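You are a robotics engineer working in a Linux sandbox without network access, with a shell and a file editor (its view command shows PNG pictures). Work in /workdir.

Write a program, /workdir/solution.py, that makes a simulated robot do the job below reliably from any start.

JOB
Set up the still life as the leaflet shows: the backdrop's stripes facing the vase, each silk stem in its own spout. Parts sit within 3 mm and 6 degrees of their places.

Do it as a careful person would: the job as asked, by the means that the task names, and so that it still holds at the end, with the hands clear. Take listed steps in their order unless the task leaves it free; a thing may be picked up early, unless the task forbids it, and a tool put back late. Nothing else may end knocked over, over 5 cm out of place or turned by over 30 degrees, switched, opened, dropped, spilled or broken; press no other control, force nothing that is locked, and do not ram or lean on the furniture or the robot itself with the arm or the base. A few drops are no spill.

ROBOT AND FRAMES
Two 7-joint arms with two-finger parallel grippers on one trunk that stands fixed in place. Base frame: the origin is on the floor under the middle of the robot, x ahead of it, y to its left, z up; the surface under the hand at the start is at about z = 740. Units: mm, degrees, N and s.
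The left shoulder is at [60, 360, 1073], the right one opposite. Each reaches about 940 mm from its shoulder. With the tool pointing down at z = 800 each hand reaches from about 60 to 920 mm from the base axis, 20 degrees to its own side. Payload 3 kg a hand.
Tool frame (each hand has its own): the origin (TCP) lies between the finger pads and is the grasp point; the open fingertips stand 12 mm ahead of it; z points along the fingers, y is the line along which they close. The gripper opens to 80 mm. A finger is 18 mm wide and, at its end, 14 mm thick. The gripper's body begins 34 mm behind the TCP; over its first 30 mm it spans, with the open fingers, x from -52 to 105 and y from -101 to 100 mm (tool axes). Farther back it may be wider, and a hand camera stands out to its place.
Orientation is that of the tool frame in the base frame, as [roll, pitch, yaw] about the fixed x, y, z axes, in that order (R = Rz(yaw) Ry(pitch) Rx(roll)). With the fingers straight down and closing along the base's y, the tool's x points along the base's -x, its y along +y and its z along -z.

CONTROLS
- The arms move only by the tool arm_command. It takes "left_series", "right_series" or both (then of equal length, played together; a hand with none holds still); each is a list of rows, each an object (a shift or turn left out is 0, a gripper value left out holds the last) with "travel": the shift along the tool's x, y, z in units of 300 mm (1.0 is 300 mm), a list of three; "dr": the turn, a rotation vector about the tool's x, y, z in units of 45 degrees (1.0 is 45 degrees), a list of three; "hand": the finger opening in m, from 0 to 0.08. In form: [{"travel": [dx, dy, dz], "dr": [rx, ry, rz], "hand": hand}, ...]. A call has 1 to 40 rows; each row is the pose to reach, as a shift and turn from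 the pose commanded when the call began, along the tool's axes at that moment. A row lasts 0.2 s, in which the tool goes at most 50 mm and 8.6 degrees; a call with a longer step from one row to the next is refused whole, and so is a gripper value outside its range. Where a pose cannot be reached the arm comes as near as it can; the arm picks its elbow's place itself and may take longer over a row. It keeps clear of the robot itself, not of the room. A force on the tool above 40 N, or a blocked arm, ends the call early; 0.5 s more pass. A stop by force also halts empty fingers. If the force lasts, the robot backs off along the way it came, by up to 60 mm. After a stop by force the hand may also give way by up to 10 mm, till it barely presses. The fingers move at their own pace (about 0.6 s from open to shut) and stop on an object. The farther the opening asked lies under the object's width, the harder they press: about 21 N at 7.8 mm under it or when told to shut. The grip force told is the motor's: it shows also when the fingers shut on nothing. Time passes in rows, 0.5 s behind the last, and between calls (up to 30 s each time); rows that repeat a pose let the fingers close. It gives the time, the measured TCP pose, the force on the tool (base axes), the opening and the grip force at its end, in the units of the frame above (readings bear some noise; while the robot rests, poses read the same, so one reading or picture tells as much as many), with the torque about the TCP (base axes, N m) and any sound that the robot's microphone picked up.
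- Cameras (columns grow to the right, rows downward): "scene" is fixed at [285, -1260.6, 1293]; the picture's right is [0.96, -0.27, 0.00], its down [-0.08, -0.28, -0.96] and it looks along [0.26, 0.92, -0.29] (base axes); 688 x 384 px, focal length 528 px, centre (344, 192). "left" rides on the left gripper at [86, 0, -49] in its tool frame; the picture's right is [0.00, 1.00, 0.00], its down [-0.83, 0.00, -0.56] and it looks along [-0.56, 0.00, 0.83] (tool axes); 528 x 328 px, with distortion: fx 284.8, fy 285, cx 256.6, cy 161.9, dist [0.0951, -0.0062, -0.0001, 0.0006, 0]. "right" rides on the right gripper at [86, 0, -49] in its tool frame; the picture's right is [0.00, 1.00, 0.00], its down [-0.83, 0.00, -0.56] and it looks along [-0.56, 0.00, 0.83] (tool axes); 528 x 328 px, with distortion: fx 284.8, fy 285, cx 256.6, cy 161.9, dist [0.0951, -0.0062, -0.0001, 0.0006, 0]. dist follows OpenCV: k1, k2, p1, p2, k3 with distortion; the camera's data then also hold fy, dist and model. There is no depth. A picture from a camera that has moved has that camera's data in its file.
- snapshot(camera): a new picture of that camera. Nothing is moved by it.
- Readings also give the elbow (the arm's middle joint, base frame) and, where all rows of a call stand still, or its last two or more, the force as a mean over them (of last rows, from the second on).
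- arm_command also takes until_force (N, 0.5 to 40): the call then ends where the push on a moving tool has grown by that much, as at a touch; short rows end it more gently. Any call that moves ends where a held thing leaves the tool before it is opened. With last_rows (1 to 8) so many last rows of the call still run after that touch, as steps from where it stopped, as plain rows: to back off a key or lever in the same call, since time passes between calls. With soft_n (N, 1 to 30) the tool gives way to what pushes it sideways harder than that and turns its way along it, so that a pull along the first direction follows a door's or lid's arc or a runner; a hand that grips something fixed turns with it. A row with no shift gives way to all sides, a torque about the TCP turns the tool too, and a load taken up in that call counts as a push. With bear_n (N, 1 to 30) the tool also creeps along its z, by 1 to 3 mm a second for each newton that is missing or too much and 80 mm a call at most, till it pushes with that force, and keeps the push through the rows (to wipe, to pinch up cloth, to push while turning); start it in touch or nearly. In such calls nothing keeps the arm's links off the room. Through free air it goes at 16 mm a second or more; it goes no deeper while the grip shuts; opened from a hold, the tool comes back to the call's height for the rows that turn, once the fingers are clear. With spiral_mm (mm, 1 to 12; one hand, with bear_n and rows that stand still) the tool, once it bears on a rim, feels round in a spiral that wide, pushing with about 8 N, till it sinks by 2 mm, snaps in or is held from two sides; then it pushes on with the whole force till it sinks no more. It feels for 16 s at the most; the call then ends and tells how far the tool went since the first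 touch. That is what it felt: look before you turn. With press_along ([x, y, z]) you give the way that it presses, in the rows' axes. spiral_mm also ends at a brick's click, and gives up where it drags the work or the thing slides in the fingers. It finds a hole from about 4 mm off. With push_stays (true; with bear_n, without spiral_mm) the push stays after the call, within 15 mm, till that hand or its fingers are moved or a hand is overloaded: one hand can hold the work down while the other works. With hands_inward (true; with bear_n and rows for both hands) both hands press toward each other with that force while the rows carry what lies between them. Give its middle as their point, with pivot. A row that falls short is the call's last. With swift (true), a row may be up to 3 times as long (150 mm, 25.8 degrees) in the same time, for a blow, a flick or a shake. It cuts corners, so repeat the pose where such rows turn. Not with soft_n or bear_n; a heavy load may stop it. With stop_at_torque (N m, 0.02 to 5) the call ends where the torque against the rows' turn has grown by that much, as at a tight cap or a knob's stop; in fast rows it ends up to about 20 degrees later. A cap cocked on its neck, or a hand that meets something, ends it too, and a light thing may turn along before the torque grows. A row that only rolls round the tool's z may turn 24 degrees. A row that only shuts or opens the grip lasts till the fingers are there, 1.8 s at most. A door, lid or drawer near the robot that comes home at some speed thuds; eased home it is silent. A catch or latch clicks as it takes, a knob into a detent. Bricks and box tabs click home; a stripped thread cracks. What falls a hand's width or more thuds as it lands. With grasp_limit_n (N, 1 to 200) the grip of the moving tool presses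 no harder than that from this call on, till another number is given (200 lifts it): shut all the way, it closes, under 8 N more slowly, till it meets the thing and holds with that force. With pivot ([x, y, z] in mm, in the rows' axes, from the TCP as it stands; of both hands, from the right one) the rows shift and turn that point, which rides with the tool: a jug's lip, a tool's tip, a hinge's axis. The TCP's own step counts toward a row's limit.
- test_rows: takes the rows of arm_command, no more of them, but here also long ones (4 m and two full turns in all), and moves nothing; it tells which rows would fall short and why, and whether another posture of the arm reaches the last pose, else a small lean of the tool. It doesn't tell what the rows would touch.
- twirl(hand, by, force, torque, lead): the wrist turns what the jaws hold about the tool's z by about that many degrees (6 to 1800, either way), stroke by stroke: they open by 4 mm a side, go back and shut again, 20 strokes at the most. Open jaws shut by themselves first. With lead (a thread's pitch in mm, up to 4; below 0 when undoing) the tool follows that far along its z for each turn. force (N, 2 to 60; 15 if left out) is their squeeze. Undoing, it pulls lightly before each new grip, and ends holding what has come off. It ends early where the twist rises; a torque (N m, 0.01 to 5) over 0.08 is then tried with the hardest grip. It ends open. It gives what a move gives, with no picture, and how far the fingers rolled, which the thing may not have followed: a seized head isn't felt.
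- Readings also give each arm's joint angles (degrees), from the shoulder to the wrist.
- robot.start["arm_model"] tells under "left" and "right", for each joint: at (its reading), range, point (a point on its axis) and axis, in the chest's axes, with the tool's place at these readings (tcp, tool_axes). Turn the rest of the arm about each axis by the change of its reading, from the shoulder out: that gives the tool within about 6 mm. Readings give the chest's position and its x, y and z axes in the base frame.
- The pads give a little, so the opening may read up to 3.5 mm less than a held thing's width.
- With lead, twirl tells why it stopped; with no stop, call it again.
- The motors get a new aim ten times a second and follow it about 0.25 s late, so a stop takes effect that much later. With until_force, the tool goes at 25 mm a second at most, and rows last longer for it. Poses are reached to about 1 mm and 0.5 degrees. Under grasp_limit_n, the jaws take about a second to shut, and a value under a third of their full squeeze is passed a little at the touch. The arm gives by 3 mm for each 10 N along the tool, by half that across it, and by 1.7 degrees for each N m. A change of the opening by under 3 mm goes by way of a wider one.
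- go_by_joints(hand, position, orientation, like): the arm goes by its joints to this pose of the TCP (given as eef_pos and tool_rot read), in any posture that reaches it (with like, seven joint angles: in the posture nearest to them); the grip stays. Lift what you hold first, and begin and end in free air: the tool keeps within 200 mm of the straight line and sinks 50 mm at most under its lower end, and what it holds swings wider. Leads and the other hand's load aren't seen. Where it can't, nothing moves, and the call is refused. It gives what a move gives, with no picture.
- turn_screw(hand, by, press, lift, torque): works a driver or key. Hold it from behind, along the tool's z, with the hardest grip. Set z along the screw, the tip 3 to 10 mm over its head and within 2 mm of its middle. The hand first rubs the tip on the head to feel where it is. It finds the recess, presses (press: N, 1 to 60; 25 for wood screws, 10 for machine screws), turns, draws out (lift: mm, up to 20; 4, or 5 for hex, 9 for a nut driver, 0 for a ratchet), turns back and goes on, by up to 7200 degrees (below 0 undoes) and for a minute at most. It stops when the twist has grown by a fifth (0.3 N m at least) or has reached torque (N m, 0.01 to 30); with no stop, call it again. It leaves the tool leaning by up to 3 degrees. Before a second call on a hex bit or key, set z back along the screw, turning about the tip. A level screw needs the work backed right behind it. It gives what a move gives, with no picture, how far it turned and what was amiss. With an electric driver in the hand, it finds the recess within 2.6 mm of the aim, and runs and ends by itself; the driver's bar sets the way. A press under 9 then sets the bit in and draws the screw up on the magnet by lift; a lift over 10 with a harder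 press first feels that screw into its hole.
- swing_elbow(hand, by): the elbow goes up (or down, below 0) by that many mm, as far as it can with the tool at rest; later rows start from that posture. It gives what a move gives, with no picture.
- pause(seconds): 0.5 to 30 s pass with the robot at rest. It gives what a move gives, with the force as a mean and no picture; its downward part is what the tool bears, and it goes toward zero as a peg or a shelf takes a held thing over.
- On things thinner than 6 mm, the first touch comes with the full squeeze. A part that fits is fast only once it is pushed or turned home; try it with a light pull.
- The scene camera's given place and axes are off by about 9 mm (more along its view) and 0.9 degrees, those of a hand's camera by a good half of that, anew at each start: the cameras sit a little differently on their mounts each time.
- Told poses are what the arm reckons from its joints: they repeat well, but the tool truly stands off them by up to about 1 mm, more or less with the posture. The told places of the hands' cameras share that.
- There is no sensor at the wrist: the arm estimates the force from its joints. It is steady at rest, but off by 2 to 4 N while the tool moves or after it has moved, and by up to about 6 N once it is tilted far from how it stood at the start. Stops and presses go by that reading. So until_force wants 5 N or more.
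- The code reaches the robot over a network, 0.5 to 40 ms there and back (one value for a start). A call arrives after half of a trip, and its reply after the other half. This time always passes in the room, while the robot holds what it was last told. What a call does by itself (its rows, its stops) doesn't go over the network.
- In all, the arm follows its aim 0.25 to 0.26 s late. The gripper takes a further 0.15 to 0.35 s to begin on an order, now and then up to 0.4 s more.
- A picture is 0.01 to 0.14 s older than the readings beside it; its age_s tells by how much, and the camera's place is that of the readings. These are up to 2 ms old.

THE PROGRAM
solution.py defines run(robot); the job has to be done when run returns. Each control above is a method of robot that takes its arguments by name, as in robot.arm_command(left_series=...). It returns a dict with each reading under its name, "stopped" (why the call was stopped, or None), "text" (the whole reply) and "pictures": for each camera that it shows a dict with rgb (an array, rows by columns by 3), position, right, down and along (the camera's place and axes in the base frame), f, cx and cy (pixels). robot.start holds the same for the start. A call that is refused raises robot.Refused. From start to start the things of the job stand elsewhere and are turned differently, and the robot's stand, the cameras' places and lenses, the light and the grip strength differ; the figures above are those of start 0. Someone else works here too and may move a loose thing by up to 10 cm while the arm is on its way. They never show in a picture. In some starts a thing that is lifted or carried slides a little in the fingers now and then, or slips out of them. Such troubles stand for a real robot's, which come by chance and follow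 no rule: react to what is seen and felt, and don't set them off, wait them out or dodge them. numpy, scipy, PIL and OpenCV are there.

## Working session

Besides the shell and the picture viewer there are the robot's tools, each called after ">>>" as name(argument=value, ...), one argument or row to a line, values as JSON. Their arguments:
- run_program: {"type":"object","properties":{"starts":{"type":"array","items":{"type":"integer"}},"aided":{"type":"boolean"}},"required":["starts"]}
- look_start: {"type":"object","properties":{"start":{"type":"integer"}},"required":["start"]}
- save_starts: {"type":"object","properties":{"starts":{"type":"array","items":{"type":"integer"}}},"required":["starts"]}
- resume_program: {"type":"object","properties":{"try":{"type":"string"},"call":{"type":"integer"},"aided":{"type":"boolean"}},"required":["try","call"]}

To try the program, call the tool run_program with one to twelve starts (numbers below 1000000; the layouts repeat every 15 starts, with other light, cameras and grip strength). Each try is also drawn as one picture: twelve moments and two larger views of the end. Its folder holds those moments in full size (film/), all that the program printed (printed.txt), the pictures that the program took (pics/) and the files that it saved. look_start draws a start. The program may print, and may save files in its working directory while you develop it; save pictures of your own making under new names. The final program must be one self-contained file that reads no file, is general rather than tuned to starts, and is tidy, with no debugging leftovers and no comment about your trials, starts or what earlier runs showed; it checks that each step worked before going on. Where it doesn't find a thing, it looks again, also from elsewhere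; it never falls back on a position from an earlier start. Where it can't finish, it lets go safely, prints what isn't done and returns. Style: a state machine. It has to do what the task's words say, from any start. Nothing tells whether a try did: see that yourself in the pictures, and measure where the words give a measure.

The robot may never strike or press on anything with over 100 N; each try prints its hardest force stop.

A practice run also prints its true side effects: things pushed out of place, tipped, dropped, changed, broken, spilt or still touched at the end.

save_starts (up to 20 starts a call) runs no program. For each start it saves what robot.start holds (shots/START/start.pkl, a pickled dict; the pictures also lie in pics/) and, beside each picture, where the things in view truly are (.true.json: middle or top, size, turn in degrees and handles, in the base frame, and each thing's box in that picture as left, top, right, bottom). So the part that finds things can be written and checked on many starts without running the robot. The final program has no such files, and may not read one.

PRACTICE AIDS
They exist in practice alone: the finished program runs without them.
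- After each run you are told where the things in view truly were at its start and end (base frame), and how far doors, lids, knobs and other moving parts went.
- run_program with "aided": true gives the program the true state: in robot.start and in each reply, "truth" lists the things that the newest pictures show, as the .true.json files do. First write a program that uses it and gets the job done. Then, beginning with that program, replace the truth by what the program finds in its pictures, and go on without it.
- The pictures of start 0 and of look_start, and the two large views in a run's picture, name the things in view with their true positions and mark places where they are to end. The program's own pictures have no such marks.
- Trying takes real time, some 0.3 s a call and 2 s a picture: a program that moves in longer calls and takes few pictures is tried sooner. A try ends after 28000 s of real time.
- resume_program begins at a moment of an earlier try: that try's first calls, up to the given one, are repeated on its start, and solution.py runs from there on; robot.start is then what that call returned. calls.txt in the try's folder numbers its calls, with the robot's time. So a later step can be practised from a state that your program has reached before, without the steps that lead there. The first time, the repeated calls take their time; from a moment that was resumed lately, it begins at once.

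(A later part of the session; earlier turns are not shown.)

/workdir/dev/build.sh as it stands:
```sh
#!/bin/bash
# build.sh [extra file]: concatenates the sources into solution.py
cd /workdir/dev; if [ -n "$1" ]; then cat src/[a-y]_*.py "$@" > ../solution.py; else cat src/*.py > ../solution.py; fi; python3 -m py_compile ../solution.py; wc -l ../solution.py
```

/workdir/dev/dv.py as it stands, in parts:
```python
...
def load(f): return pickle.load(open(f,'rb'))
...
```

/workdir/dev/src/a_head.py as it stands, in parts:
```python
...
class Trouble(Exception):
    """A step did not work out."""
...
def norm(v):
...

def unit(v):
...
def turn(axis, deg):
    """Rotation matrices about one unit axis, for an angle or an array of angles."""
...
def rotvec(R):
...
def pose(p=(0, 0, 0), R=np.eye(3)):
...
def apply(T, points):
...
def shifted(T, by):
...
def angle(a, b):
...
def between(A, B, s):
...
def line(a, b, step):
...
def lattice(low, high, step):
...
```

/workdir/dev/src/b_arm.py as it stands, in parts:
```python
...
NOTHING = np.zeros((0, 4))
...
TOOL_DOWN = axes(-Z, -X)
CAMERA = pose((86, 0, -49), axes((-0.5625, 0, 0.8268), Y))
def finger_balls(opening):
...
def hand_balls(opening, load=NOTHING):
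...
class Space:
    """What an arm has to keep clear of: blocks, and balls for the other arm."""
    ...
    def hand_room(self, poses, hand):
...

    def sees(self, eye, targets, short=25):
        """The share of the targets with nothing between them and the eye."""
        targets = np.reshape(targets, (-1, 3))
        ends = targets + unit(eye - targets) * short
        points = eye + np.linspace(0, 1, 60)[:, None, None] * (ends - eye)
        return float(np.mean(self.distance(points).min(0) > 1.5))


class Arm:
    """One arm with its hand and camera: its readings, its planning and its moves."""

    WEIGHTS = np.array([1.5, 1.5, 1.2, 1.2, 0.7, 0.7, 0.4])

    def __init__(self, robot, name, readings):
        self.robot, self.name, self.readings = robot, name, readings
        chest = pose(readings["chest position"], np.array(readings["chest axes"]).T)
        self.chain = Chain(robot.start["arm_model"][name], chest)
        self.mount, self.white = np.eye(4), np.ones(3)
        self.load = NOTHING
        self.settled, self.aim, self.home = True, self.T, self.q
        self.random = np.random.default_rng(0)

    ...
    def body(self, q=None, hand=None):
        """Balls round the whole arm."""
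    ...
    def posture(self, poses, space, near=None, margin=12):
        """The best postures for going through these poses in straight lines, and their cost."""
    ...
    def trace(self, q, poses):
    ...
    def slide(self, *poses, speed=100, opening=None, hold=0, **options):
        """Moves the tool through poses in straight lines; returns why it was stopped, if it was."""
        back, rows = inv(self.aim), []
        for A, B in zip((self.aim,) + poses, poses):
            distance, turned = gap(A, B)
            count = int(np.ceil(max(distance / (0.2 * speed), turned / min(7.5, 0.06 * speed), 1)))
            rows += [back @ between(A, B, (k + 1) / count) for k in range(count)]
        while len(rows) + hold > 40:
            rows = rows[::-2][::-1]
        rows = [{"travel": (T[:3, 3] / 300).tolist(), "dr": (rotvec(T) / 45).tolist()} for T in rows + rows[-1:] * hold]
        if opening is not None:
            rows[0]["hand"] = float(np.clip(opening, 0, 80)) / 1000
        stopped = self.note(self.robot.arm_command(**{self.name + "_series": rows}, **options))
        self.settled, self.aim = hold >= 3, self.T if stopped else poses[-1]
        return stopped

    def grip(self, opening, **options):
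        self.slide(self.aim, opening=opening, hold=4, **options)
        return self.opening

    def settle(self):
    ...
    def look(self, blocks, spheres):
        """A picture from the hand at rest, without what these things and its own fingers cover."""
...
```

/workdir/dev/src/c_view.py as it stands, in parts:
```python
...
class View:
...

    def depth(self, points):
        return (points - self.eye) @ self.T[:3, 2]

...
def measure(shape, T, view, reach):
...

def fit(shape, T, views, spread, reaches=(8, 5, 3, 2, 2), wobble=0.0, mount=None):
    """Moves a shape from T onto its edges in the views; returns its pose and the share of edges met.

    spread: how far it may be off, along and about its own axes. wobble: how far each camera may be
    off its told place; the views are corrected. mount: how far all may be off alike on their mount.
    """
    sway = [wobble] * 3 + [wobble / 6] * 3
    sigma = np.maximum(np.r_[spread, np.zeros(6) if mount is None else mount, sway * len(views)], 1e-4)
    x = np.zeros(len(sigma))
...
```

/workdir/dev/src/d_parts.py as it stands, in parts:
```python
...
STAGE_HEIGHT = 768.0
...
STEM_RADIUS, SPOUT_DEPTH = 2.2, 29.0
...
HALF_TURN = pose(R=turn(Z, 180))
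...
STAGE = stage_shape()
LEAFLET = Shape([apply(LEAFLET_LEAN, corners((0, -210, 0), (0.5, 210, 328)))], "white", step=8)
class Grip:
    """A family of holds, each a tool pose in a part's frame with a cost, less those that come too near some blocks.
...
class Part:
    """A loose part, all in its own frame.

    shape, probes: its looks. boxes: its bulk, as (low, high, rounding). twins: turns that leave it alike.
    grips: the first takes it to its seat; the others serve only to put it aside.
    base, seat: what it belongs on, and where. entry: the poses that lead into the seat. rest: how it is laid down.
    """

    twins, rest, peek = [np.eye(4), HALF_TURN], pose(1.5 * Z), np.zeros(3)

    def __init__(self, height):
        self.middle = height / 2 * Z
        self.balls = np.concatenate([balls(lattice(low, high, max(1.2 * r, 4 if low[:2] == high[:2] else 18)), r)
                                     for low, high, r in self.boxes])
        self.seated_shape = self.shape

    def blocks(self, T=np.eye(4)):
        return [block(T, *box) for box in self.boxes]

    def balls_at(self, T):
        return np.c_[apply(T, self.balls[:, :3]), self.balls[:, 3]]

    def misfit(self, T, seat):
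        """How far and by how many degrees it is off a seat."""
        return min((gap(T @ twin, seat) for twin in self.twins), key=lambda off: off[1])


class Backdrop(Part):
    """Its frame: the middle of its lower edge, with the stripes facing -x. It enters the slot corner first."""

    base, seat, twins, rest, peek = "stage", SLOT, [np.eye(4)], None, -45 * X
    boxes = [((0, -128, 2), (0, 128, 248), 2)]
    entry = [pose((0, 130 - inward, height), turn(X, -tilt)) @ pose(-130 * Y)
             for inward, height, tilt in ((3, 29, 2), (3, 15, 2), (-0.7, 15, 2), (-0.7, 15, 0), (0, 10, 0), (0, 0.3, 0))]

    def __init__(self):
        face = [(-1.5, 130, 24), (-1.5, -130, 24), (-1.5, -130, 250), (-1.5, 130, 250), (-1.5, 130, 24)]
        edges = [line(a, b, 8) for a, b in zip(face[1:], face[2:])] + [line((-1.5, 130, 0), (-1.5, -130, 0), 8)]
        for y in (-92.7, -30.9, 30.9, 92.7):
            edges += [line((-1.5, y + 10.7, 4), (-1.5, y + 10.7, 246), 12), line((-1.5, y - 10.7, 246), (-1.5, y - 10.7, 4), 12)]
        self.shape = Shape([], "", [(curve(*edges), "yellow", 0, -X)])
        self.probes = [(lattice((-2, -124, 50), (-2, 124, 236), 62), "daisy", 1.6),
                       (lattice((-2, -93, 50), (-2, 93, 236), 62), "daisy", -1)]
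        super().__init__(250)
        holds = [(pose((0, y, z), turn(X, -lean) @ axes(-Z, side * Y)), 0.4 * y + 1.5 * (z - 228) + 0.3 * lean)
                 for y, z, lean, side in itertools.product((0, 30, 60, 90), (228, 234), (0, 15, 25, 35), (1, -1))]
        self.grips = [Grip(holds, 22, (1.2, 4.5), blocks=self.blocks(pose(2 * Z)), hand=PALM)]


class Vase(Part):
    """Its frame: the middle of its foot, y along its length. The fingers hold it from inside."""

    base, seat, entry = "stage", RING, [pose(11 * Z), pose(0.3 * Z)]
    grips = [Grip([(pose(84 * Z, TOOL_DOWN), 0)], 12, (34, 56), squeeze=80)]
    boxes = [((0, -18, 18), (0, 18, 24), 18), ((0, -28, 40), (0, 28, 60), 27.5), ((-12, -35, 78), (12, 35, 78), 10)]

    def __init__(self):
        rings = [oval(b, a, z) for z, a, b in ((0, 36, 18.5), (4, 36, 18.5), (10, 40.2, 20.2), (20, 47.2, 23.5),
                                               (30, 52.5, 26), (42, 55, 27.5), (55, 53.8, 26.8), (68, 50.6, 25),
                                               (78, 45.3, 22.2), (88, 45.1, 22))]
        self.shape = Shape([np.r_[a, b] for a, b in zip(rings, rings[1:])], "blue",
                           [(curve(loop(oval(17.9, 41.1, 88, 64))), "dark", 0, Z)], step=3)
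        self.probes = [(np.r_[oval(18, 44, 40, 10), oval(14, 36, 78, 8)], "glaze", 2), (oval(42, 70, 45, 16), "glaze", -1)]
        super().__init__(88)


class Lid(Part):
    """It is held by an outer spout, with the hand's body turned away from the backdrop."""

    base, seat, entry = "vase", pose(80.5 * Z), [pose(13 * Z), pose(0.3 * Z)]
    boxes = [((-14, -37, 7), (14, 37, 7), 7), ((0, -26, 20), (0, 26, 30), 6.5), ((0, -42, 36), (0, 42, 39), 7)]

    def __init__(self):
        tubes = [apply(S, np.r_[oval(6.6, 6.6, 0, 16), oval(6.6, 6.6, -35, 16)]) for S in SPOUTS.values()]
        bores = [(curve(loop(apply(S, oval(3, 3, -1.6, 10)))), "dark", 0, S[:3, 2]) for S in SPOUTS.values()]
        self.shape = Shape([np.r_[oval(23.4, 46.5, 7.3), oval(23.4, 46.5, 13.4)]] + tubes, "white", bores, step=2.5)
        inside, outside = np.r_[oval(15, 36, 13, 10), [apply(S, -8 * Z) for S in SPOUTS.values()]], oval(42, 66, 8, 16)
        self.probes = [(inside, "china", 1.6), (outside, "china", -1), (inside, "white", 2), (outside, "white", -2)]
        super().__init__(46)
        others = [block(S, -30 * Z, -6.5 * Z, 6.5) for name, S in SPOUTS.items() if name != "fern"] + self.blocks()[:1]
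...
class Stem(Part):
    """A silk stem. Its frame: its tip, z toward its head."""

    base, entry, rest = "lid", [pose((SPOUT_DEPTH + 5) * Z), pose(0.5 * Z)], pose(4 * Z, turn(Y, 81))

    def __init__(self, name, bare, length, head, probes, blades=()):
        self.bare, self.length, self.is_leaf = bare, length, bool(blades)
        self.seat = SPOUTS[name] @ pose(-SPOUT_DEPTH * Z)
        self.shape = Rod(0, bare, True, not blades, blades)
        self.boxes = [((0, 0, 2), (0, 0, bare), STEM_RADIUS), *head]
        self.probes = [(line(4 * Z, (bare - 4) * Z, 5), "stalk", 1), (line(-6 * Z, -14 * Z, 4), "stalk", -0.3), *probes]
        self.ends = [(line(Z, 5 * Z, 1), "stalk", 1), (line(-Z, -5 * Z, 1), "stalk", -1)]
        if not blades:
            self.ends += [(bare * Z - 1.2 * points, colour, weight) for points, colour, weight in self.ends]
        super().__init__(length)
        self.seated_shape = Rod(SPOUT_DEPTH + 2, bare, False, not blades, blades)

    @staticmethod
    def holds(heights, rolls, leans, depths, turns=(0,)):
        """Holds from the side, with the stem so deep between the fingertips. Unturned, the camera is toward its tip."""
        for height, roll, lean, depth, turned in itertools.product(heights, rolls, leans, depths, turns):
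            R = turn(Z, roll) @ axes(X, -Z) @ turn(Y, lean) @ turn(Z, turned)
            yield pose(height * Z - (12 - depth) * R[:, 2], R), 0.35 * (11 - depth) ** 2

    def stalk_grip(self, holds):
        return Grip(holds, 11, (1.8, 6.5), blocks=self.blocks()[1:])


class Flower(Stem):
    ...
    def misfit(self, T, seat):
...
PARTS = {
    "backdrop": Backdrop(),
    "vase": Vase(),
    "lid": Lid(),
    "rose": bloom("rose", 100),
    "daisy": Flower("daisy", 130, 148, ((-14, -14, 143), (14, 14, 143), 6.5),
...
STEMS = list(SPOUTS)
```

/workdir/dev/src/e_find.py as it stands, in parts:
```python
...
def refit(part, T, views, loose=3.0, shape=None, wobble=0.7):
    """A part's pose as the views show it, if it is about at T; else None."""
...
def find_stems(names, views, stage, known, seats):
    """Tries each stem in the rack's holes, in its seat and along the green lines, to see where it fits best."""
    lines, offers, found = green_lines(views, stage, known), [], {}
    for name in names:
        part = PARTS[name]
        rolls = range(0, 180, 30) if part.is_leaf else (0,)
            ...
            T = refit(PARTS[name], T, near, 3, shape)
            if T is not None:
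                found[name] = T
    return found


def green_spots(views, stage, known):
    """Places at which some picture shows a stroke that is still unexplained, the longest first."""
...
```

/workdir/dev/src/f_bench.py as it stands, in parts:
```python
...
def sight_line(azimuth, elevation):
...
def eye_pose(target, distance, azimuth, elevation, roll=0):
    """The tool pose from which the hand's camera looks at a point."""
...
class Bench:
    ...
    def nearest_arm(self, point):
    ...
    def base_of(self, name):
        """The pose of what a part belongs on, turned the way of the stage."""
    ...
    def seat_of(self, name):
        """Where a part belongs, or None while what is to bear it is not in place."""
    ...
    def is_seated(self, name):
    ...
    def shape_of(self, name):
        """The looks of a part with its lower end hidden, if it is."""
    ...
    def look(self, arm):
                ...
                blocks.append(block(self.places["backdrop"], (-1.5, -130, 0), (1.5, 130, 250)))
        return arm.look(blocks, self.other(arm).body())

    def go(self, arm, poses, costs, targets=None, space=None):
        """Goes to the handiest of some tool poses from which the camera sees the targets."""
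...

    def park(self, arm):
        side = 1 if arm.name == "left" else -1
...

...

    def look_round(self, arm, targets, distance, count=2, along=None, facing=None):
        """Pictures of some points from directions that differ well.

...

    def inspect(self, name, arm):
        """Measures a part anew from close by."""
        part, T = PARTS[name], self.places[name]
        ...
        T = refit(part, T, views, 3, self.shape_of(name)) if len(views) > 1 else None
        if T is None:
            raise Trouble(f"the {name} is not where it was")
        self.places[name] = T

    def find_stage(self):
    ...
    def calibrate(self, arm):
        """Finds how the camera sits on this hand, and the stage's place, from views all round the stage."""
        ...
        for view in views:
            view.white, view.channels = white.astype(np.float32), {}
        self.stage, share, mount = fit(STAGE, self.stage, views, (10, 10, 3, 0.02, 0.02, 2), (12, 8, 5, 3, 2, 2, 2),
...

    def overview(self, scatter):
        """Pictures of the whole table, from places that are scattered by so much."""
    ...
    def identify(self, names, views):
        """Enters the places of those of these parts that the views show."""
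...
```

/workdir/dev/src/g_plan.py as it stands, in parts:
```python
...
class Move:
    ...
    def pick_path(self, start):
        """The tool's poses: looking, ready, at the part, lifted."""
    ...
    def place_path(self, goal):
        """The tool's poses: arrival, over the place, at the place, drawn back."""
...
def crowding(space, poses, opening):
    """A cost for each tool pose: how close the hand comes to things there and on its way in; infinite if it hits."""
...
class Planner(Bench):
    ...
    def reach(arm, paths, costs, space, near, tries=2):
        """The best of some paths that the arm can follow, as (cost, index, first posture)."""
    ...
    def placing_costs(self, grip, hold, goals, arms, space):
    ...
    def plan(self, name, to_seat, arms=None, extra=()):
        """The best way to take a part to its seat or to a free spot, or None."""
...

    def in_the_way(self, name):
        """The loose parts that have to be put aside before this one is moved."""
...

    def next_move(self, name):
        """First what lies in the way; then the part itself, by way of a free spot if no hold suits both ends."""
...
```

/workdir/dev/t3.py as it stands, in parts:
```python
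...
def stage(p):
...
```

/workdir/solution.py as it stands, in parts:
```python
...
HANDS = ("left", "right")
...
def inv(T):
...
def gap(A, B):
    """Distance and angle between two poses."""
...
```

```bash
cd /workdir/dev; python3 - <<'E'
def sub(s,a,b,n=1):
    assert s.count(a)>=1,a
    return s.replace(a,b)
p='src/b_arm.py'; s=open(p).read()
a=s.index("    def sees(self, eye"); b=s.index("class Arm:")
s=s[:a]+'''    def hidden(self, eyes, targets, short=25):
        """For each eye, the share of the targets with something in between."""
        eyes, which = np.unique(np.round(eyes), axis=0, return_inverse=True)
        shares = []
        for eye in eyes:
            ends = targets + unit(eye - targets) * short
            points = ends + np.linspace(0, 1, 40)[:, None, None] ** 1.5 * (eye - ends)
            shares.append(np.mean(self.distance(points).min(0) < 1.5))
        return np.array(shares)[which.ravel()]


'''+s[b:]
open(p,'w').write(s)
p='src/f_bench.py'; s=open(p).read()
s=sub(s,'''        return arm.look(blocks, self.other(arm).body())
''','''        other = self.other(arm)
        return arm.look(blocks, other.body(hand=hand_balls(other.opening)))
''')
a=s.index("    def go(self, arm"); b=s.index("    def park(")
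s=s[:a]+'''    def go(self, arm, poses, costs, space=None):
        """Goes to the handiest of some tool poses, if there is one that it can get to."""
        space = self.space(arm) if space is None else space
        poses = np.array(poses)
        room = space.hand_room(poses, arm.hand)
        costs = np.array(costs, float) + 0.5 * np.maximum(0, 50 - room)
        guess = costs + [0.02 * d + 0.15 * a for d, a in (gap(arm.T, T) for T in poses)]
        found = []
        for k in np.argsort(guess):
            if not np.isfinite(costs[k]) or len(found) >= 6 and guess[k] > min(found)[0] - 15 or len(found) >= 14:
                break
            way = arm.posture([poses[k]], space, margin=20) if room[k] > 25 else None
            if way:
                found.append((way[1] + costs[k], k, way[0][0]))
        for _, k, q in sorted(found)[:3]:
            route = arm.route(q, space)
            if route:
                arm.travel(route, poses[k])
                return True
        return False

'''+s[b:]
a=s.index("    def look_round(self"); b=s.index("    def inspect(")
s=s[:a]+'''    def pictures(self, arm, targets, ways, costs, count, along=None, space=None):
        """Pictures of some points from the best of some ways of looking, from directions that differ well.

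        along: the direction of a stem, round which the directions are to differ.
        """
        target, other, views = np.mean(targets, axis=0), self.other(arm), []
        poses = np.array([eye_pose(target, *way) for way in ways])
        eyes, sights = (poses @ CAMERA)[:, :3, 3], (poses @ CAMERA)[:, :3, 2]
        hidden = Space(self.space().blocks, other.body(hand=hand_balls(other.opening))).hidden(eyes, targets)
        costs = np.where(hidden < 0.6, costs + 150 * hidden, np.inf)
        if along is not None:
            costs += 120 * (sights @ along) ** 2
        while len(views) < count and self.go(arm, poses, costs, space):
            views.append(self.look(arm))
            last = views[-1].T[:3, 2]
            apart = angle(sights, last) if along is None else angle(np.cross(sights, along), np.cross(last, along))
            costs = costs + 4 * np.maximum(0, 50 - np.minimum(apart, 180 - apart))
        return views

    def look_round(self, arm, targets, distance, count=2, along=None, facing=None):
        """Pictures from above and from the sides, with the other arm out of the way. facing: the side to be seen."""
        self.park(self.other(arm))
        ways = np.array(list(itertools.product((0, 70, 140), range(-125, 126, 25), (20, 40, 60, 75, 88), (0, -50, 50))))
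        costs = abs(ways - [0, 0, 50, 0]) @ [0.3, 0, 0.4, 0.1]
        if facing is not None:
            costs += 300 * np.maximum(0, 0.6 + np.array([sight_line(a, e) for _, a, e, _ in ways]) @ facing)
        return self.pictures(arm, targets, ways + [distance, 0, 0, 0], costs, count, along)

    def watch(self, arm, targets, distance, elevation, count=2, along=None, space=None):
        """Pictures of the stage from the front and from this arm's side."""
        side = 1 if arm.name == "right" else -1
        ways = np.array(list(itertools.product((0, 45, 100), range(-20, 81, 10), (0, 12, 28), range(-135, 181, 45))))
        costs = abs(ways - [0, 45, 0, 0]) @ [0.35, 0.15, 0.7, 0]
        return self.pictures(arm, targets, (ways + [distance, 0, elevation, 0]) * [1, side, 1, 1], costs, count, along, space)

'''+s[b:]
open(p,'w').write(s)

p='src/d_parts.py'; s=open(p).read()
s=sub(s,'''    base, seat: what it belongs on, and where. entry: the poses that lead into the seat. rest: how it is laid down.
''','''    base, seat: what it belongs on, and where. entry: the poses that lead into the seat, with at most push newtons.
    foot: the points to be watched meanwhile, best from this distance and elevation. rest: how it is laid down.
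''')
s=sub(s,'''    twins, rest, peek = [np.eye(4), HALF_TURN], pose(1.5 * Z), np.zeros(3)
''','''    twins, rest, peek, push = [np.eye(4), HALF_TURN], pose(1.5 * Z), np.zeros(3), 7
''')
s=sub(s,'''    boxes = [((0, -128, 2), (0, 128, 248), 2)]
''','''    boxes = [((0, -128, 2), (0, 128, 248), 2)]
    foot, watching, push = lattice((-4, -125, 30), (-4, 125, 130), 125), (300, 25), 12
''')
s=sub(s,'''    grips = [Grip([(pose(84 * Z, TOOL_DOWN), 0)], 12, (34, 56), squeeze=80)]
''','''    grips = [Grip([(pose(84 * Z, TOOL_DOWN), 0)], 12, (34, 56), squeeze=80)]
    foot, watching = lattice((-15, -35, 15), (-15, 35, 70), 35), (260, 25)
''')
s=sub(s,'''    base, seat, entry = "vase", pose(80.5 * Z), [pose(13 * Z), pose(0.3 * Z)]
''','''    base, seat, entry = "vase", pose(80.5 * Z), [pose(13 * Z), pose(0.3 * Z)]
    foot, watching = lattice((-18, -35, -5), (-18, 35, 35), 35), (220, 15)
''')
s=sub(s,'''pose(4 * Z, turn(Y, 81))
''','''pose(4 * Z, turn(Y, 81))
    foot, watching = line((SPOUT_DEPTH - 6) * Z, (SPOUT_DEPTH + 40) * Z, 10), (200, 10)
''')
open(p,'w').write(s)
E
cat > src/h_job.py <<'E'


# ---------------------------------------------------------------- the job

class Job(Planner):
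    """The state machine. Each state is a method that does one step, checks it and returns the next state."""

    MOST_MOVES, MOST_SEARCHES, MOST_TROUBLES = 14, 9, 40

    def __init__(self, robot):
        super().__init__(robot)
        self.robot = robot
        self.calibrated, self.reviewed = [], False
        self.move, self.holding, self.way_back = None, False, []
        self.views, self.hints = [], []
        self.moves = self.searches = self.troubles = self.entries = 0

    def run(self):
        state = self.survey
        while state:
            try:
                state = state()
            except (Trouble, self.robot.Refused) as why:
                print(f"{state.__name__}: {why}")
                self.troubles += 1
                state = self.recover if self.troubles < self.MOST_TROUBLES else self.finish

    # ------------------------------------------------ finding and choosing

    def survey(self):
        if self.stage is None:
            self.find_stage()
        for arm in self.arms.values():
            if arm.name not in self.calibrated:
                self.views += self.calibrate(arm)
                self.calibrated.append(arm.name)
        return self.search

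    def search(self):
        """Looks for the parts whose places are unknown: where there is a hint of one, else all over the table."""
        missing = [name for name in PARTS if name not in self.places]
        self.searches += 1
        if self.hints:
            spot = self.hints.pop(0)
            self.views += self.look_round(self.nearest_arm(spot), spot[None], 300, count=3)
            self.identify(missing, self.views)
        else:
            self.searching = True
            views = self.overview(20 * (self.searches > 1))
            self.views = self.views[-20:] + views
            self.identify(missing, self.views)
            if any(name not in self.places for name in STEMS):
                self.hints = green_spots(views, self.stage, self.places)
        return self.choose

    def choose(self):
        """Takes the leaflet's next step, or what has to be done to make way for it."""
        missing = [name for name in PARTS if name not in self.places]
        if missing and self.searches < self.MOST_SEARCHES:
            return self.search
        self.searching, self.views, self.hints, self.move = False, [], [], None
        name = next((name for name in PARTS if not self.is_seated(name)), None)
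        if name is None:
            return self.finish if self.reviewed else self.review
        self.moves += 1
        if name in missing or self.moves > self.MOST_MOVES:
            return self.finish
        self.move = self.next_move(name)
        return self.inspect_part

    def inspect_part(self):
        """Measures the part from close by and plans again for the place found."""
        name, arm = self.move.name, self.move.arm
        if not self.inspect(name, arm):
            return self.lose(name)
        if self.is_seated(name):
            return self.choose
        move = self.plan(name, self.move.to_seat, [arm])
        if move is None or self.move.to_seat and any(self.plan(other, False) for other in self.in_the_way(name)):
            return self.choose
        self.move = move
        return self.fetch

    def lose(self, name, hint=None):
        """Forgets where a part is, and begins to search round that place."""
        print(f"the {name} is not where it should be")
        for arm in self.arms.values():
            self.park(arm)
        T = self.places.pop(name, None)
        spot = hint if T is None else apply(T, PARTS[name].middle)
        self.move, self.views, self.searches, self.searching = None, [], 0, True
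        self.hints = [np.r_[spot[:2], STAGE_HEIGHT + 10]]
        return self.search

    # ------------------------------------------------ taking and carrying

    def fetch(self):
        """Brings the hand before the part and has a last look at it."""
        move, arm = self.move, self.move.arm
        self.park(self.other(arm))
        arm.grip(move.grip.opening)
        self.travel(arm, move.posture, move.pick_path(move.start)[0])
        seen = refit(move.part, move.start, [self.look(arm)], 1.5, self.shape_of(move.name))
        if seen is None or norm(apply(seen, move.hold[:3, 3]) - apply(move.start, move.hold[:3, 3])) > 6:
            return self.lose(move.name)
        move.start = self.places[move.name] = seen
        return self.grasp

    def travel(self, arm, posture, T):
        route = arm.route(posture, self.space(arm))
        if route is None:
            raise Trouble(f"the {arm.name} arm finds no free way")
        arm.travel(route, T)

    def grasp(self):
        move, arm, grip = self.move, self.move.arm, self.move.grip
        at = move.start @ move.hold
        self.tried[move.name].append(at)
        shifts = np.linspace(-2, 2, 9)
        outside = self.space(without=move.name).hand_room([at @ pose(s * Y) for s in shifts], finger_balls(grip.opening))
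        aside = pose(shifts[np.argmax(np.minimum(outside, 3.3 - abs(shifts)) - 0.1 * abs(shifts))] * Y)
        _, ready, at, lifted = (T @ aside for T in move.pick_path(move.start))
        self.way_back = [ready]
        arm.slide(ready, ready @ pose(15 * Z), speed=80, hold=2)
        if arm.slide(arm.aiming_at(at), speed=25, hold=2, until_force=7):
            if gap(arm.T, at)[0] > 3:
                raise Trouble(f"the hand meets something on its way to the {move.name}")
            arm.slide(arm.T @ pose(-0.8 * Z), speed=10)
        if not grip.width[0] < arm.grip(grip.squeeze) < grip.width[1]:
            raise Trouble(f"the fingers read {arm.opening} mm on the {move.name}")
        move.hold, self.holding, self.entries = inv(self.places.pop(move.name)) @ arm.T @ inv(aside), True, 0
        arm.load = move.part.balls_at(inv(move.hold))
        self.way_back = [lifted]
        self.carry_along(lifted, speed=50)
        self.way_back = []
        return self.carry

    def still_held(self):
        return self.move.grip.width[0] < self.move.arm.opening < self.move.grip.width[1]

    def carry_along(self, *poses, **options):
        stopped = self.move.arm.slide(*poses, **options)
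        if stopped or not self.still_held():
            raise Trouble(f"the {self.move.name} does not come along: {stopped}")

    def carry(self):
        move, arm = self.move, self.move.arm
        self.park(self.other(arm))
        if not self.aim_at_goal(move):
            move.to_seat = False
            if not self.aim_at_goal(move):
                move.goal, move.posture = move.start, None
                raise Trouble(f"there is no place to take the {move.name} to")
        self.travel(arm, move.posture, move.place_path(move.goal)[0])
        if not self.still_held():
            raise Trouble(f"the {move.name} has slipped out")
        return self.align if move.to_seat else self.lay_down

    def lay_down(self):
        move, arm = self.move, self.move.arm
        arrival, over, at, _ = move.place_path(move.goal)
        self.way_back = [arrival]
        if arm.slide(over, at, speed=25, hold=2, until_force=6):
            arm.slide(shifted(arm.T, 0.7 * Z), speed=10)
        self.release()
        return self.choose if self.inspect(move.name, arm) else self.lose(move.name)

    def release(self):
        move, arm = self.move, self.move.arm
        self.places[move.name], self.holding, arm.load = move.held, False, NOTHING
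        self.way_back = [arm.T @ pose(-50 * Z)]
        arm.grip(move.grip.opening)
        if arm.slide(*self.way_back, speed=50):
            raise Trouble(f"the hand does not come clear of the {move.name}")
        self.way_back = []

    # ------------------------------------------------ seating

    def agree(self, name, views, loose=0.0):
        """Corrects the views so that all show what the part belongs on at one place; returns those that show it."""
        base = PARTS[name].base
        shape = STAGE if base == "stage" else PARTS[base].shape
        T, _ = fit(shape, self.base_of(name), views, [loose * (base != "stage")] * 6, wobble=1.2)
        views = [view for view in views if edges_met(shape, T, view) > 40]
        if not views:
            raise Trouble(f"the {base} is not to be seen at its place")
        if base != "stage":
            self.places[base] = T
        return views

    def measure_hold(self, views):
        move = self.move
        T = refit(move.part, move.held, views, 3, wobble=0)
        if T is None or len(views) < 2:
            raise Trouble(f"the {move.name} is not to be made out in the hand")
        move.hold = inv(T) @ move.arm.T
        move.arm.load = move.part.balls_at(inv(move.hold))
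        seats = self.seat_of(move.name) @ np.array(move.part.twins)
        move.goal = min(seats, key=lambda seat: gap(seat, move.goal)[1])

    def align(self):
        """The other hand's camera watches from two sides while the part is brought in line over its seat."""
        move, arm, watcher = self.move, self.move.arm, self.other(self.move.arm)
        path = move.place_path(move.goal)
        postures = arm.trace(arm.q, [arm.T, *path])
        sweep = np.concatenate([arm.body(q) for q in ([arm.q] if postures is None else postures)])
        arm.settle()
        first = self.watch(watcher, apply(move.goal, move.part.foot), *move.part.watching,
                           along=move.goal[:3, 2] if move.name in STEMS else None, space=Space(self.space().blocks, sweep))
        first = self.agree(move.name, first + [self.look(arm)], 1.0)
        self.measure_hold(first)
        first_tool = arm.T
        if not np.isfinite(crowding(self.space(), (move.goal @ move.hold)[None], move.grip.opening)[0]):
            move.to_seat = False
            return self.carry
        self.way_back = [path[0]]
        for _ in range(5):
            self.carry_along(arm.aiming_at(move.place_path(move.goal)[1]), speed=20, hold=3, until_force=7)
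            carried = [view.carried(arm.T @ inv(first_tool)) for view in first]
            self.measure_hold(self.agree(move.name, [self.look(watcher), self.look(arm)]) + carried[:1])
            distance, turned = gap(move.held, move.goal @ move.part.entry[0])
            if distance < 0.4 and turned < 0.6:
                return self.insert
        raise Trouble(f"the {move.name} does not come in line")

    def insert(self):
        move, arm = self.move, self.move.arm
        path = [arm.aiming_at(move.goal @ step @ move.hold) for step in move.part.entry]
        self.way_back = path[:1] + self.way_back
        stopped = arm.slide(*path[1:], speed=9, hold=3, until_force=move.part.push)
        if not self.still_held() or gap(move.held, move.goal)[0] > 2:
            raise Trouble(f"the {move.name} does not go in: {stopped}")
        self.release()
        return self.check

    def check(self):
        """Looks whether the part has stayed in its seat."""
        move = self.move
        views = self.agree(move.name, [self.look(self.other(move.arm)), self.look(move.arm)])
        T = refit(move.part, self.places[move.name], views, 2, move.part.seated_shape, wobble=0)
        if T is None:
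            return self.lose(move.name)
        self.places[move.name] = T
        if self.is_seated(move.name):
            self.moves = self.searches = 0
        return self.choose

    def review(self):
        """A last look at the whole, from either side."""
        self.reviewed = True
        return self.choose

    # ------------------------------------------------ when something has gone wrong, and the end

    def recover(self):
        """Draws back, and goes on from what the fingers and the pictures tell."""
        if len(self.calibrated) < 2:
            return self.survey
        move, way_back, self.way_back = self.move, self.way_back, []
        if move is None:
            return self.choose
        arm = move.arm
        lost = self.holding and not self.still_held()
        if lost:
            self.holding, arm.load = False, NOTHING
        if way_back and not self.holding:
            arm.grip(move.grip.opening)
        if way_back:
            arm.slide(*way_back, speed=30)
        if lost:
            return self.lose(move.name, apply(move.held, move.part.middle))
        if self.holding:
            self.entries += 1
            move.to_seat &= self.entries < 4 or move.part.rest is None
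            return self.carry if self.entries < 8 else self.finish
        return self.choose

    def finish(self):
        for arm in self.arms.values():
            try:
                self.park(arm)
            except (Trouble, self.robot.Refused) as why:
                print(why)
        undone = [name for name in PARTS if self.stage is None or not self.is_seated(name)]
        print("Not in place: " + ", ".join(undone) if undone else "The still life is set up.")


def run(robot):
    Job(robot).run()
E
python3 - <<'E'
def sub(s,a,b,n=1):
    assert s.count(a)>=1,a
    return s.replace(a,b)
p='/workdir/dev/src/b_arm.py'; s=open(p).read()
s=sub(s,'''    def grip(self, opening, **options):
        self.slide(self.aim, opening=opening, hold=4, **options)
''','''    def aiming_at(self, T):
        """The pose to ask for so that the tool, which hangs a little off its aim, comes to T."""
        return self.aim @ inv(self.T) @ T

    def grip(self, opening):
        self.slide(self.aim, opening=opening, hold=4)
''')
open(p,'w').write(s)
p='/workdir/dev/src/c_view.py'; s=open(p).read()
s=sub(s,'''    def depth(self, points):''','''    def carried(self, motion):
        """The same picture as a view of a thing that has made this motion since."""
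        view = copy.copy(self)
        view.T = motion @ self.T
        return view

    def depth(self, points):''')
s=sub(s,'''def fit(shape, T, views''','''def edges_met(shape, T, view):
    _, _, offset, weight = measure(shape, T, view, 2)
    return np.sum((abs(offset) < 1.0) & (weight > 0.15))


def fit(shape, T, views''')
open(p,'w').write(s)
p='/workdir/dev/src/f_bench.py'; s=open(p).read()
s=sub(s,'''        if T is None:
            raise Trouble(f"the {name} is not where it was")
        self.places[name] = T
''','''        if T is not None:
            self.places[name] = T
        return T is not None
''').replace('"""Measures a part anew from close by."""','"""Measures a part anew from close by; tells whether it was there."""')
open(p,'w').write(s)
p='/workdir/dev/src/g_plan.py'; s=open(p).read()
s=sub(s,'''    def in_the_way(self''','''    def aim_at_goal(self, move):
        """Chooses the goal for a part that is in the hand, and the posture there; tells whether there is one."""
        goals, space = self.goals(move.name, move.to_seat), self.space()
        costs = self.placing_costs(move.grip, move.hold, goals, [move.arm], space)
        place = self.reach(move.arm, lambda j: move.place_path(goals[0][j]), costs, space, move.arm.q, 6)
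        if place:
            move.goal, move.posture = goals[0][place[1]], place[2]
        return bool(place)

    def in_the_way(self''')
open(p,'w').write(s)
E
cat > xlog.py <<'E'


import pickle,time,os,traceback
np.set_printoptions(suppress=True,precision=2,linewidth=200)
_T0=time.time(); FITS=[]; TRUTH={}; JOB=[None]; NAMES={id(STAGE):'stage',id(LEAFLET):'leaflet'}; NV=[0]
for _n,_p in PARTS.items(): NAMES[id(_p.seated_shape)]=_n+'_seated'; NAMES[id(_p.shape)]=_n
def _d(*a): print('  .',*a,file=DBG); DBG.flush()
DBG=open('debug.txt','w')
_print=print
def print(*a,**k):
    _print(*a,**k)
    if 'file' not in k: _print('!!',*a,file=DBG)
def _rel(T):
    j=JOB[0]; T=T if j.stage is None else inv(j.stage)@T
    return f'{T[:3,3].round(1)} z{T[:3,2].round(3)} y{T[:3,1].round(2)}'
def slim(v):
    d=dict(v.__dict__); d['channels']={}; d['raw']=v.raw.astype(np.uint8); d['open_to']=v.open_to.astype(np.float16); return d
_look=Arm.look
def _l(self,*a):
    v=_look(self,*a); v.hand=self.name; v.tool=self.T; v.n=NV[0]; NV[0]+=1
    pickle.dump(slim(v),open(f'v{v.n:03}.pkl','wb'))
    s=v.T[:3,2]; _d(f'view {v.n} {self.name} az{np.degrees(np.arctan2(s[1],s[0])):.0f} el{-np.degrees(np.arcsin(s[2])):.0f} eye',(v.eye-(0 if JOB[0].stage is None else JOB[0].stage[:3,3])).round())
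    return v
Arm.look=_l
_fit=fit
def fit(shape,T,views,spread,*a,**k):
    before=[v.T for v in views]; r=_fit(shape,T,views,spread,*a,**k); nm=NAMES.get(id(shape),'rod')
    FITS.append(dict(name=nm,T0=T,T=r[0],share=r[1],views=[v.n for v in views],before=before,after=[v.T for v in views],white=[v.white for v in views],state=STATE[0]))
    if STATE[0] not in('survey','search'):
        _d(f'fit#{len(FITS)-1} {nm} v{[v.n for v in views]} sh{r[1]:.2f} met{[int(edges_met(shape,r[0],v)) for v in views]} d{(inv(T)@r[0])[:3,3].round(1)} r{rotvec(inv(T)@r[0]).round(1)}',_rel(r[0]))
    return r
STATE=['']; CALLS=[0]
class Spy:
    def __init__(s,r): s.r=r; s.Refused=r.Refused; s.start=r.start
    def __getattr__(s,n):
        f=getattr(s.r,n)
        def g(**k):
            CALLS[0]+=1
            try: r=f(**k)
            except s.Refused as e: _d('REFUSED',n,str(e)[:150]); raise
            for t in r.get('truth') or []: TRUTH[t['name']]=t
            if n=='arm_command':
                h='left' if 'left_series' in k else 'right'
                _d(f'#{CALLS[0]} cmd {h} rows{len(k[h+"_series"])} op{r[h+"_opening"]} F{r[h+"_contact_force"]} M{r[h+"_wrist_torque"]}',r.get('stopped') or '',r.get('sound') or '')
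            elif r.get('stopped') or r.get('sound'): _d(f'#{CALLS[0]}',n,r.get('stopped'),r.get('sound'))
            return r
        return g
def _wrap(n):
    f=getattr(Job,n)
    def g(self):
        STATE[0]=n; m=self.move
        _print(f'{n} #{CALLS[0]} t{self.readings["time"]:.0f} r{time.time()-_T0:.0f} cpu{time.process_time():.0f}',f'{m.name} {m.arm.name} {"seat" if m.to_seat else "ASIDE"} c{m.cost:.0f} o{m.grip.opening} hold{m.hold[:3,3].round(1)} z{m.hold[:3,2].round(2)}' if m and n in('inspect_part','fetch','carry','insert') else '',file=DBG)
        if n=='choose':
            for k,T in self.places.items():
                if SEEN.get(k) is not T and (k not in SEEN or gap(SEEN[k],T)[0]>1): _d('place',k,_rel(T),'SEATED' if self.is_seated(k) else '',np.round(PARTS[k].misfit(T,self.seat_of(k)),1) if self.seat_of(k) is not None else '')
                SEEN[k]=T
        if n in('choose','finish'): pickle.dump(dict(fits=FITS,stage=self.stage,leaflet=self.leaflet,places=self.places),open('fits.pkl','wb'))
        if n=='choose': pickle.dump(dict(stage=self.stage,leaflet=self.leaflet,places=self.places,tried=self.tried,arms={h:(a.mount,a.white,a.home,a.aim) for h,a in self.arms.items()},model=self.robot.start['arm_model']),open(f'state{CALLS[0]:03}.pkl','wb'))
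        return f(self)
    g.__name__=n; setattr(Job,n,g)
SEEN={}
for _n in 'survey search choose inspect_part fetch grasp carry lay_down align insert check review recover finish'.split(): _wrap(_n)
def run(robot):
    st=None
    if os.path.exists('/workdir/dev/resume.txt') and 'arm_model' not in robot.start:
        st=pickle.load(open(open('/workdir/dev/resume.txt').read().strip(),'rb')); robot.start['arm_model']=st['model']
    j=JOB[0]=Job(Spy(robot))
    if st:
        j.stage,j.leaflet,j.places,j.tried=st['stage'],st['leaflet'],st['places'],st['tried']; j.calibrated=list(HANDS)
        for h,a in j.arms.items(): a.mount,a.white,a.home,a.aim=st['arms'][h]
        j.survey=j.choose
    try: j.run()
    except Exception: print(traceback.format_exc())
    pickle.dump(dict(fits=FITS,stage=j.stage,leaflet=j.leaflet,places=j.places),open('fits.pkl','wb'))
    _print('stage',j.stage[:3,3],'calls',CALLS[0],'real',round(time.time()-_T0))
E
./build.sh xlog.py
```

```text
2017 ../solution.py
```

>>> run_program(
  starts=[15,28],
  aided=true,
)

```text
start 15: the program ran to its end; ended at 927 s after 643 calls; force stops 0; side effects: none; picture: runs/013_start15/film.png
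truly, at the start (base frame, mm): striped backdrop middle [605.0, 315.0, 877.0], turned 0.0 degrees; flat vase middle [483.0, -76.0, 796.0], turned 134.0 degrees; five spout lid middle [530.0, -335.0, 776.0], turned -21.0 degrees; silk fern middle [665.0, 200.0, 835.0], turned -90.0 degrees; silk daisy middle [433.0, 67.0, 754.0], turned 86.0 degrees; silk rose middle [448.0, 132.0, 759.0], turned 4.0 degrees; silk poppy middle [823.0, 125.0, 753.0], turned 149.0 degrees; silk leaf sprig middle [544.0, 200.0, 834.0], turned -90.0 degrees; still life stage middle [655.0, -25.0, 771.0], turned -90.0 degrees; still life board middle [605.0, -25.0, 766.0], turned -90.0 degrees
truly, at the end (base frame, mm): striped backdrop middle [717.0, -24.0, 893.0], turned -90.0 degrees; flat vase middle [634.0, -25.0, 812.0], turned 90.0 degrees; five spout lid middle [509.0, -136.0, 776.0], turned 90.0 degrees; silk fern middle [665.0, 200.0, 835.0], turned -90.0 degrees; silk daisy middle [433.0, 67.0, 754.0], turned 86.0 degrees; silk rose middle [448.0, 132.0, 759.0], turned 4.0 degrees; silk poppy middle [600.0, -255.0, 763.0], turned 97.0 degrees; silk leaf sprig middle [544.0, 200.0, 834.0], turned -90.0 degrees
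insert: the vase does not go in: stopped in row 7 (right hand): the force on the tool changed by as much as was asked; the commanded pose now lies on the row's line, as far along as the tool got
align: the vase does not come in line
align: the lid does not come in line
Not in place: lid, rose, daisy, poppy, sprig, fern
stage [655.08 -25.68 767.28] calls 643 real 1003

start 28: the program ran to its end; ended at 792 s after 607 calls; force stops 0; side effects: none; picture: runs/013_start28/film.png
truly, at the start (base frame, mm): striped backdrop middle [655.0, 315.0, 877.0], turned 0.0 degrees; flat vase middle [752.0, -376.0, 796.0], turned -151.0 degrees; five spout lid middle [582.0, -186.0, 776.0], turned -105.0 degrees; silk fern middle [715.0, 200.0, 835.0], turned -90.0 degrees; silk daisy middle [561.0, -33.0, 765.0], turned -141.0 degrees; silk rose middle [520.0, 113.0, 758.0], turned 104.0 degrees; silk poppy middle [661.0, 388.0, 753.0], turned -74.0 degrees; silk leaf sprig middle [594.0, 200.0, 834.0], turned -90.0 degrees; still life stage middle [705.0, -25.0, 771.0], turned -90.0 degrees; still life board middle [655.0, -25.0, 766.0], turned -90.0 degrees
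truly, at the end (base frame, mm): striped backdrop middle [769.0, -25.0, 893.0], turned -90.0 degrees; flat vase middle [719.0, 65.0, 809.0], turned -14.0 degrees; five spout lid middle [582.0, -186.0, 776.0], turned -105.0 degrees; silk fern middle [715.0, 200.0, 835.0], turned -90.0 degrees; silk daisy middle [561.0, -33.0, 765.0], turned -141.0 degrees; silk rose middle [520.0, 113.0, 758.0], turned 104.0 degrees; silk poppy middle [661.0, 388.0, 753.0], turned -74.0 degrees; silk leaf sprig middle [594.0, 200.0, 834.0], turned -90.0 degrees
align: the backdrop does not come in line
align: the backdrop does not come in line
align: the backdrop does not come in line
align: the backdrop does not come in line
align: the backdrop does not come in line
align: the backdrop does not come in line
align: the backdrop does not come in line
insert: the vase does not go in: stopped in row 7 (right hand): the force on the tool changed by as much as was asked; the commanded pose now lies on the row's line, as far along as the tool got
insert: the vase does not go in: stopped in row 6 (right hand): the force on the tool changed by as much as was asked; the commanded pose now lies on the row's line, as far along as the tool got
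the vase is not where it should be
Not in place: vase, lid, rose, daisy, poppy, sprig, fern
stage [705.05 -25.16 768.34] calls 607 real 944
```

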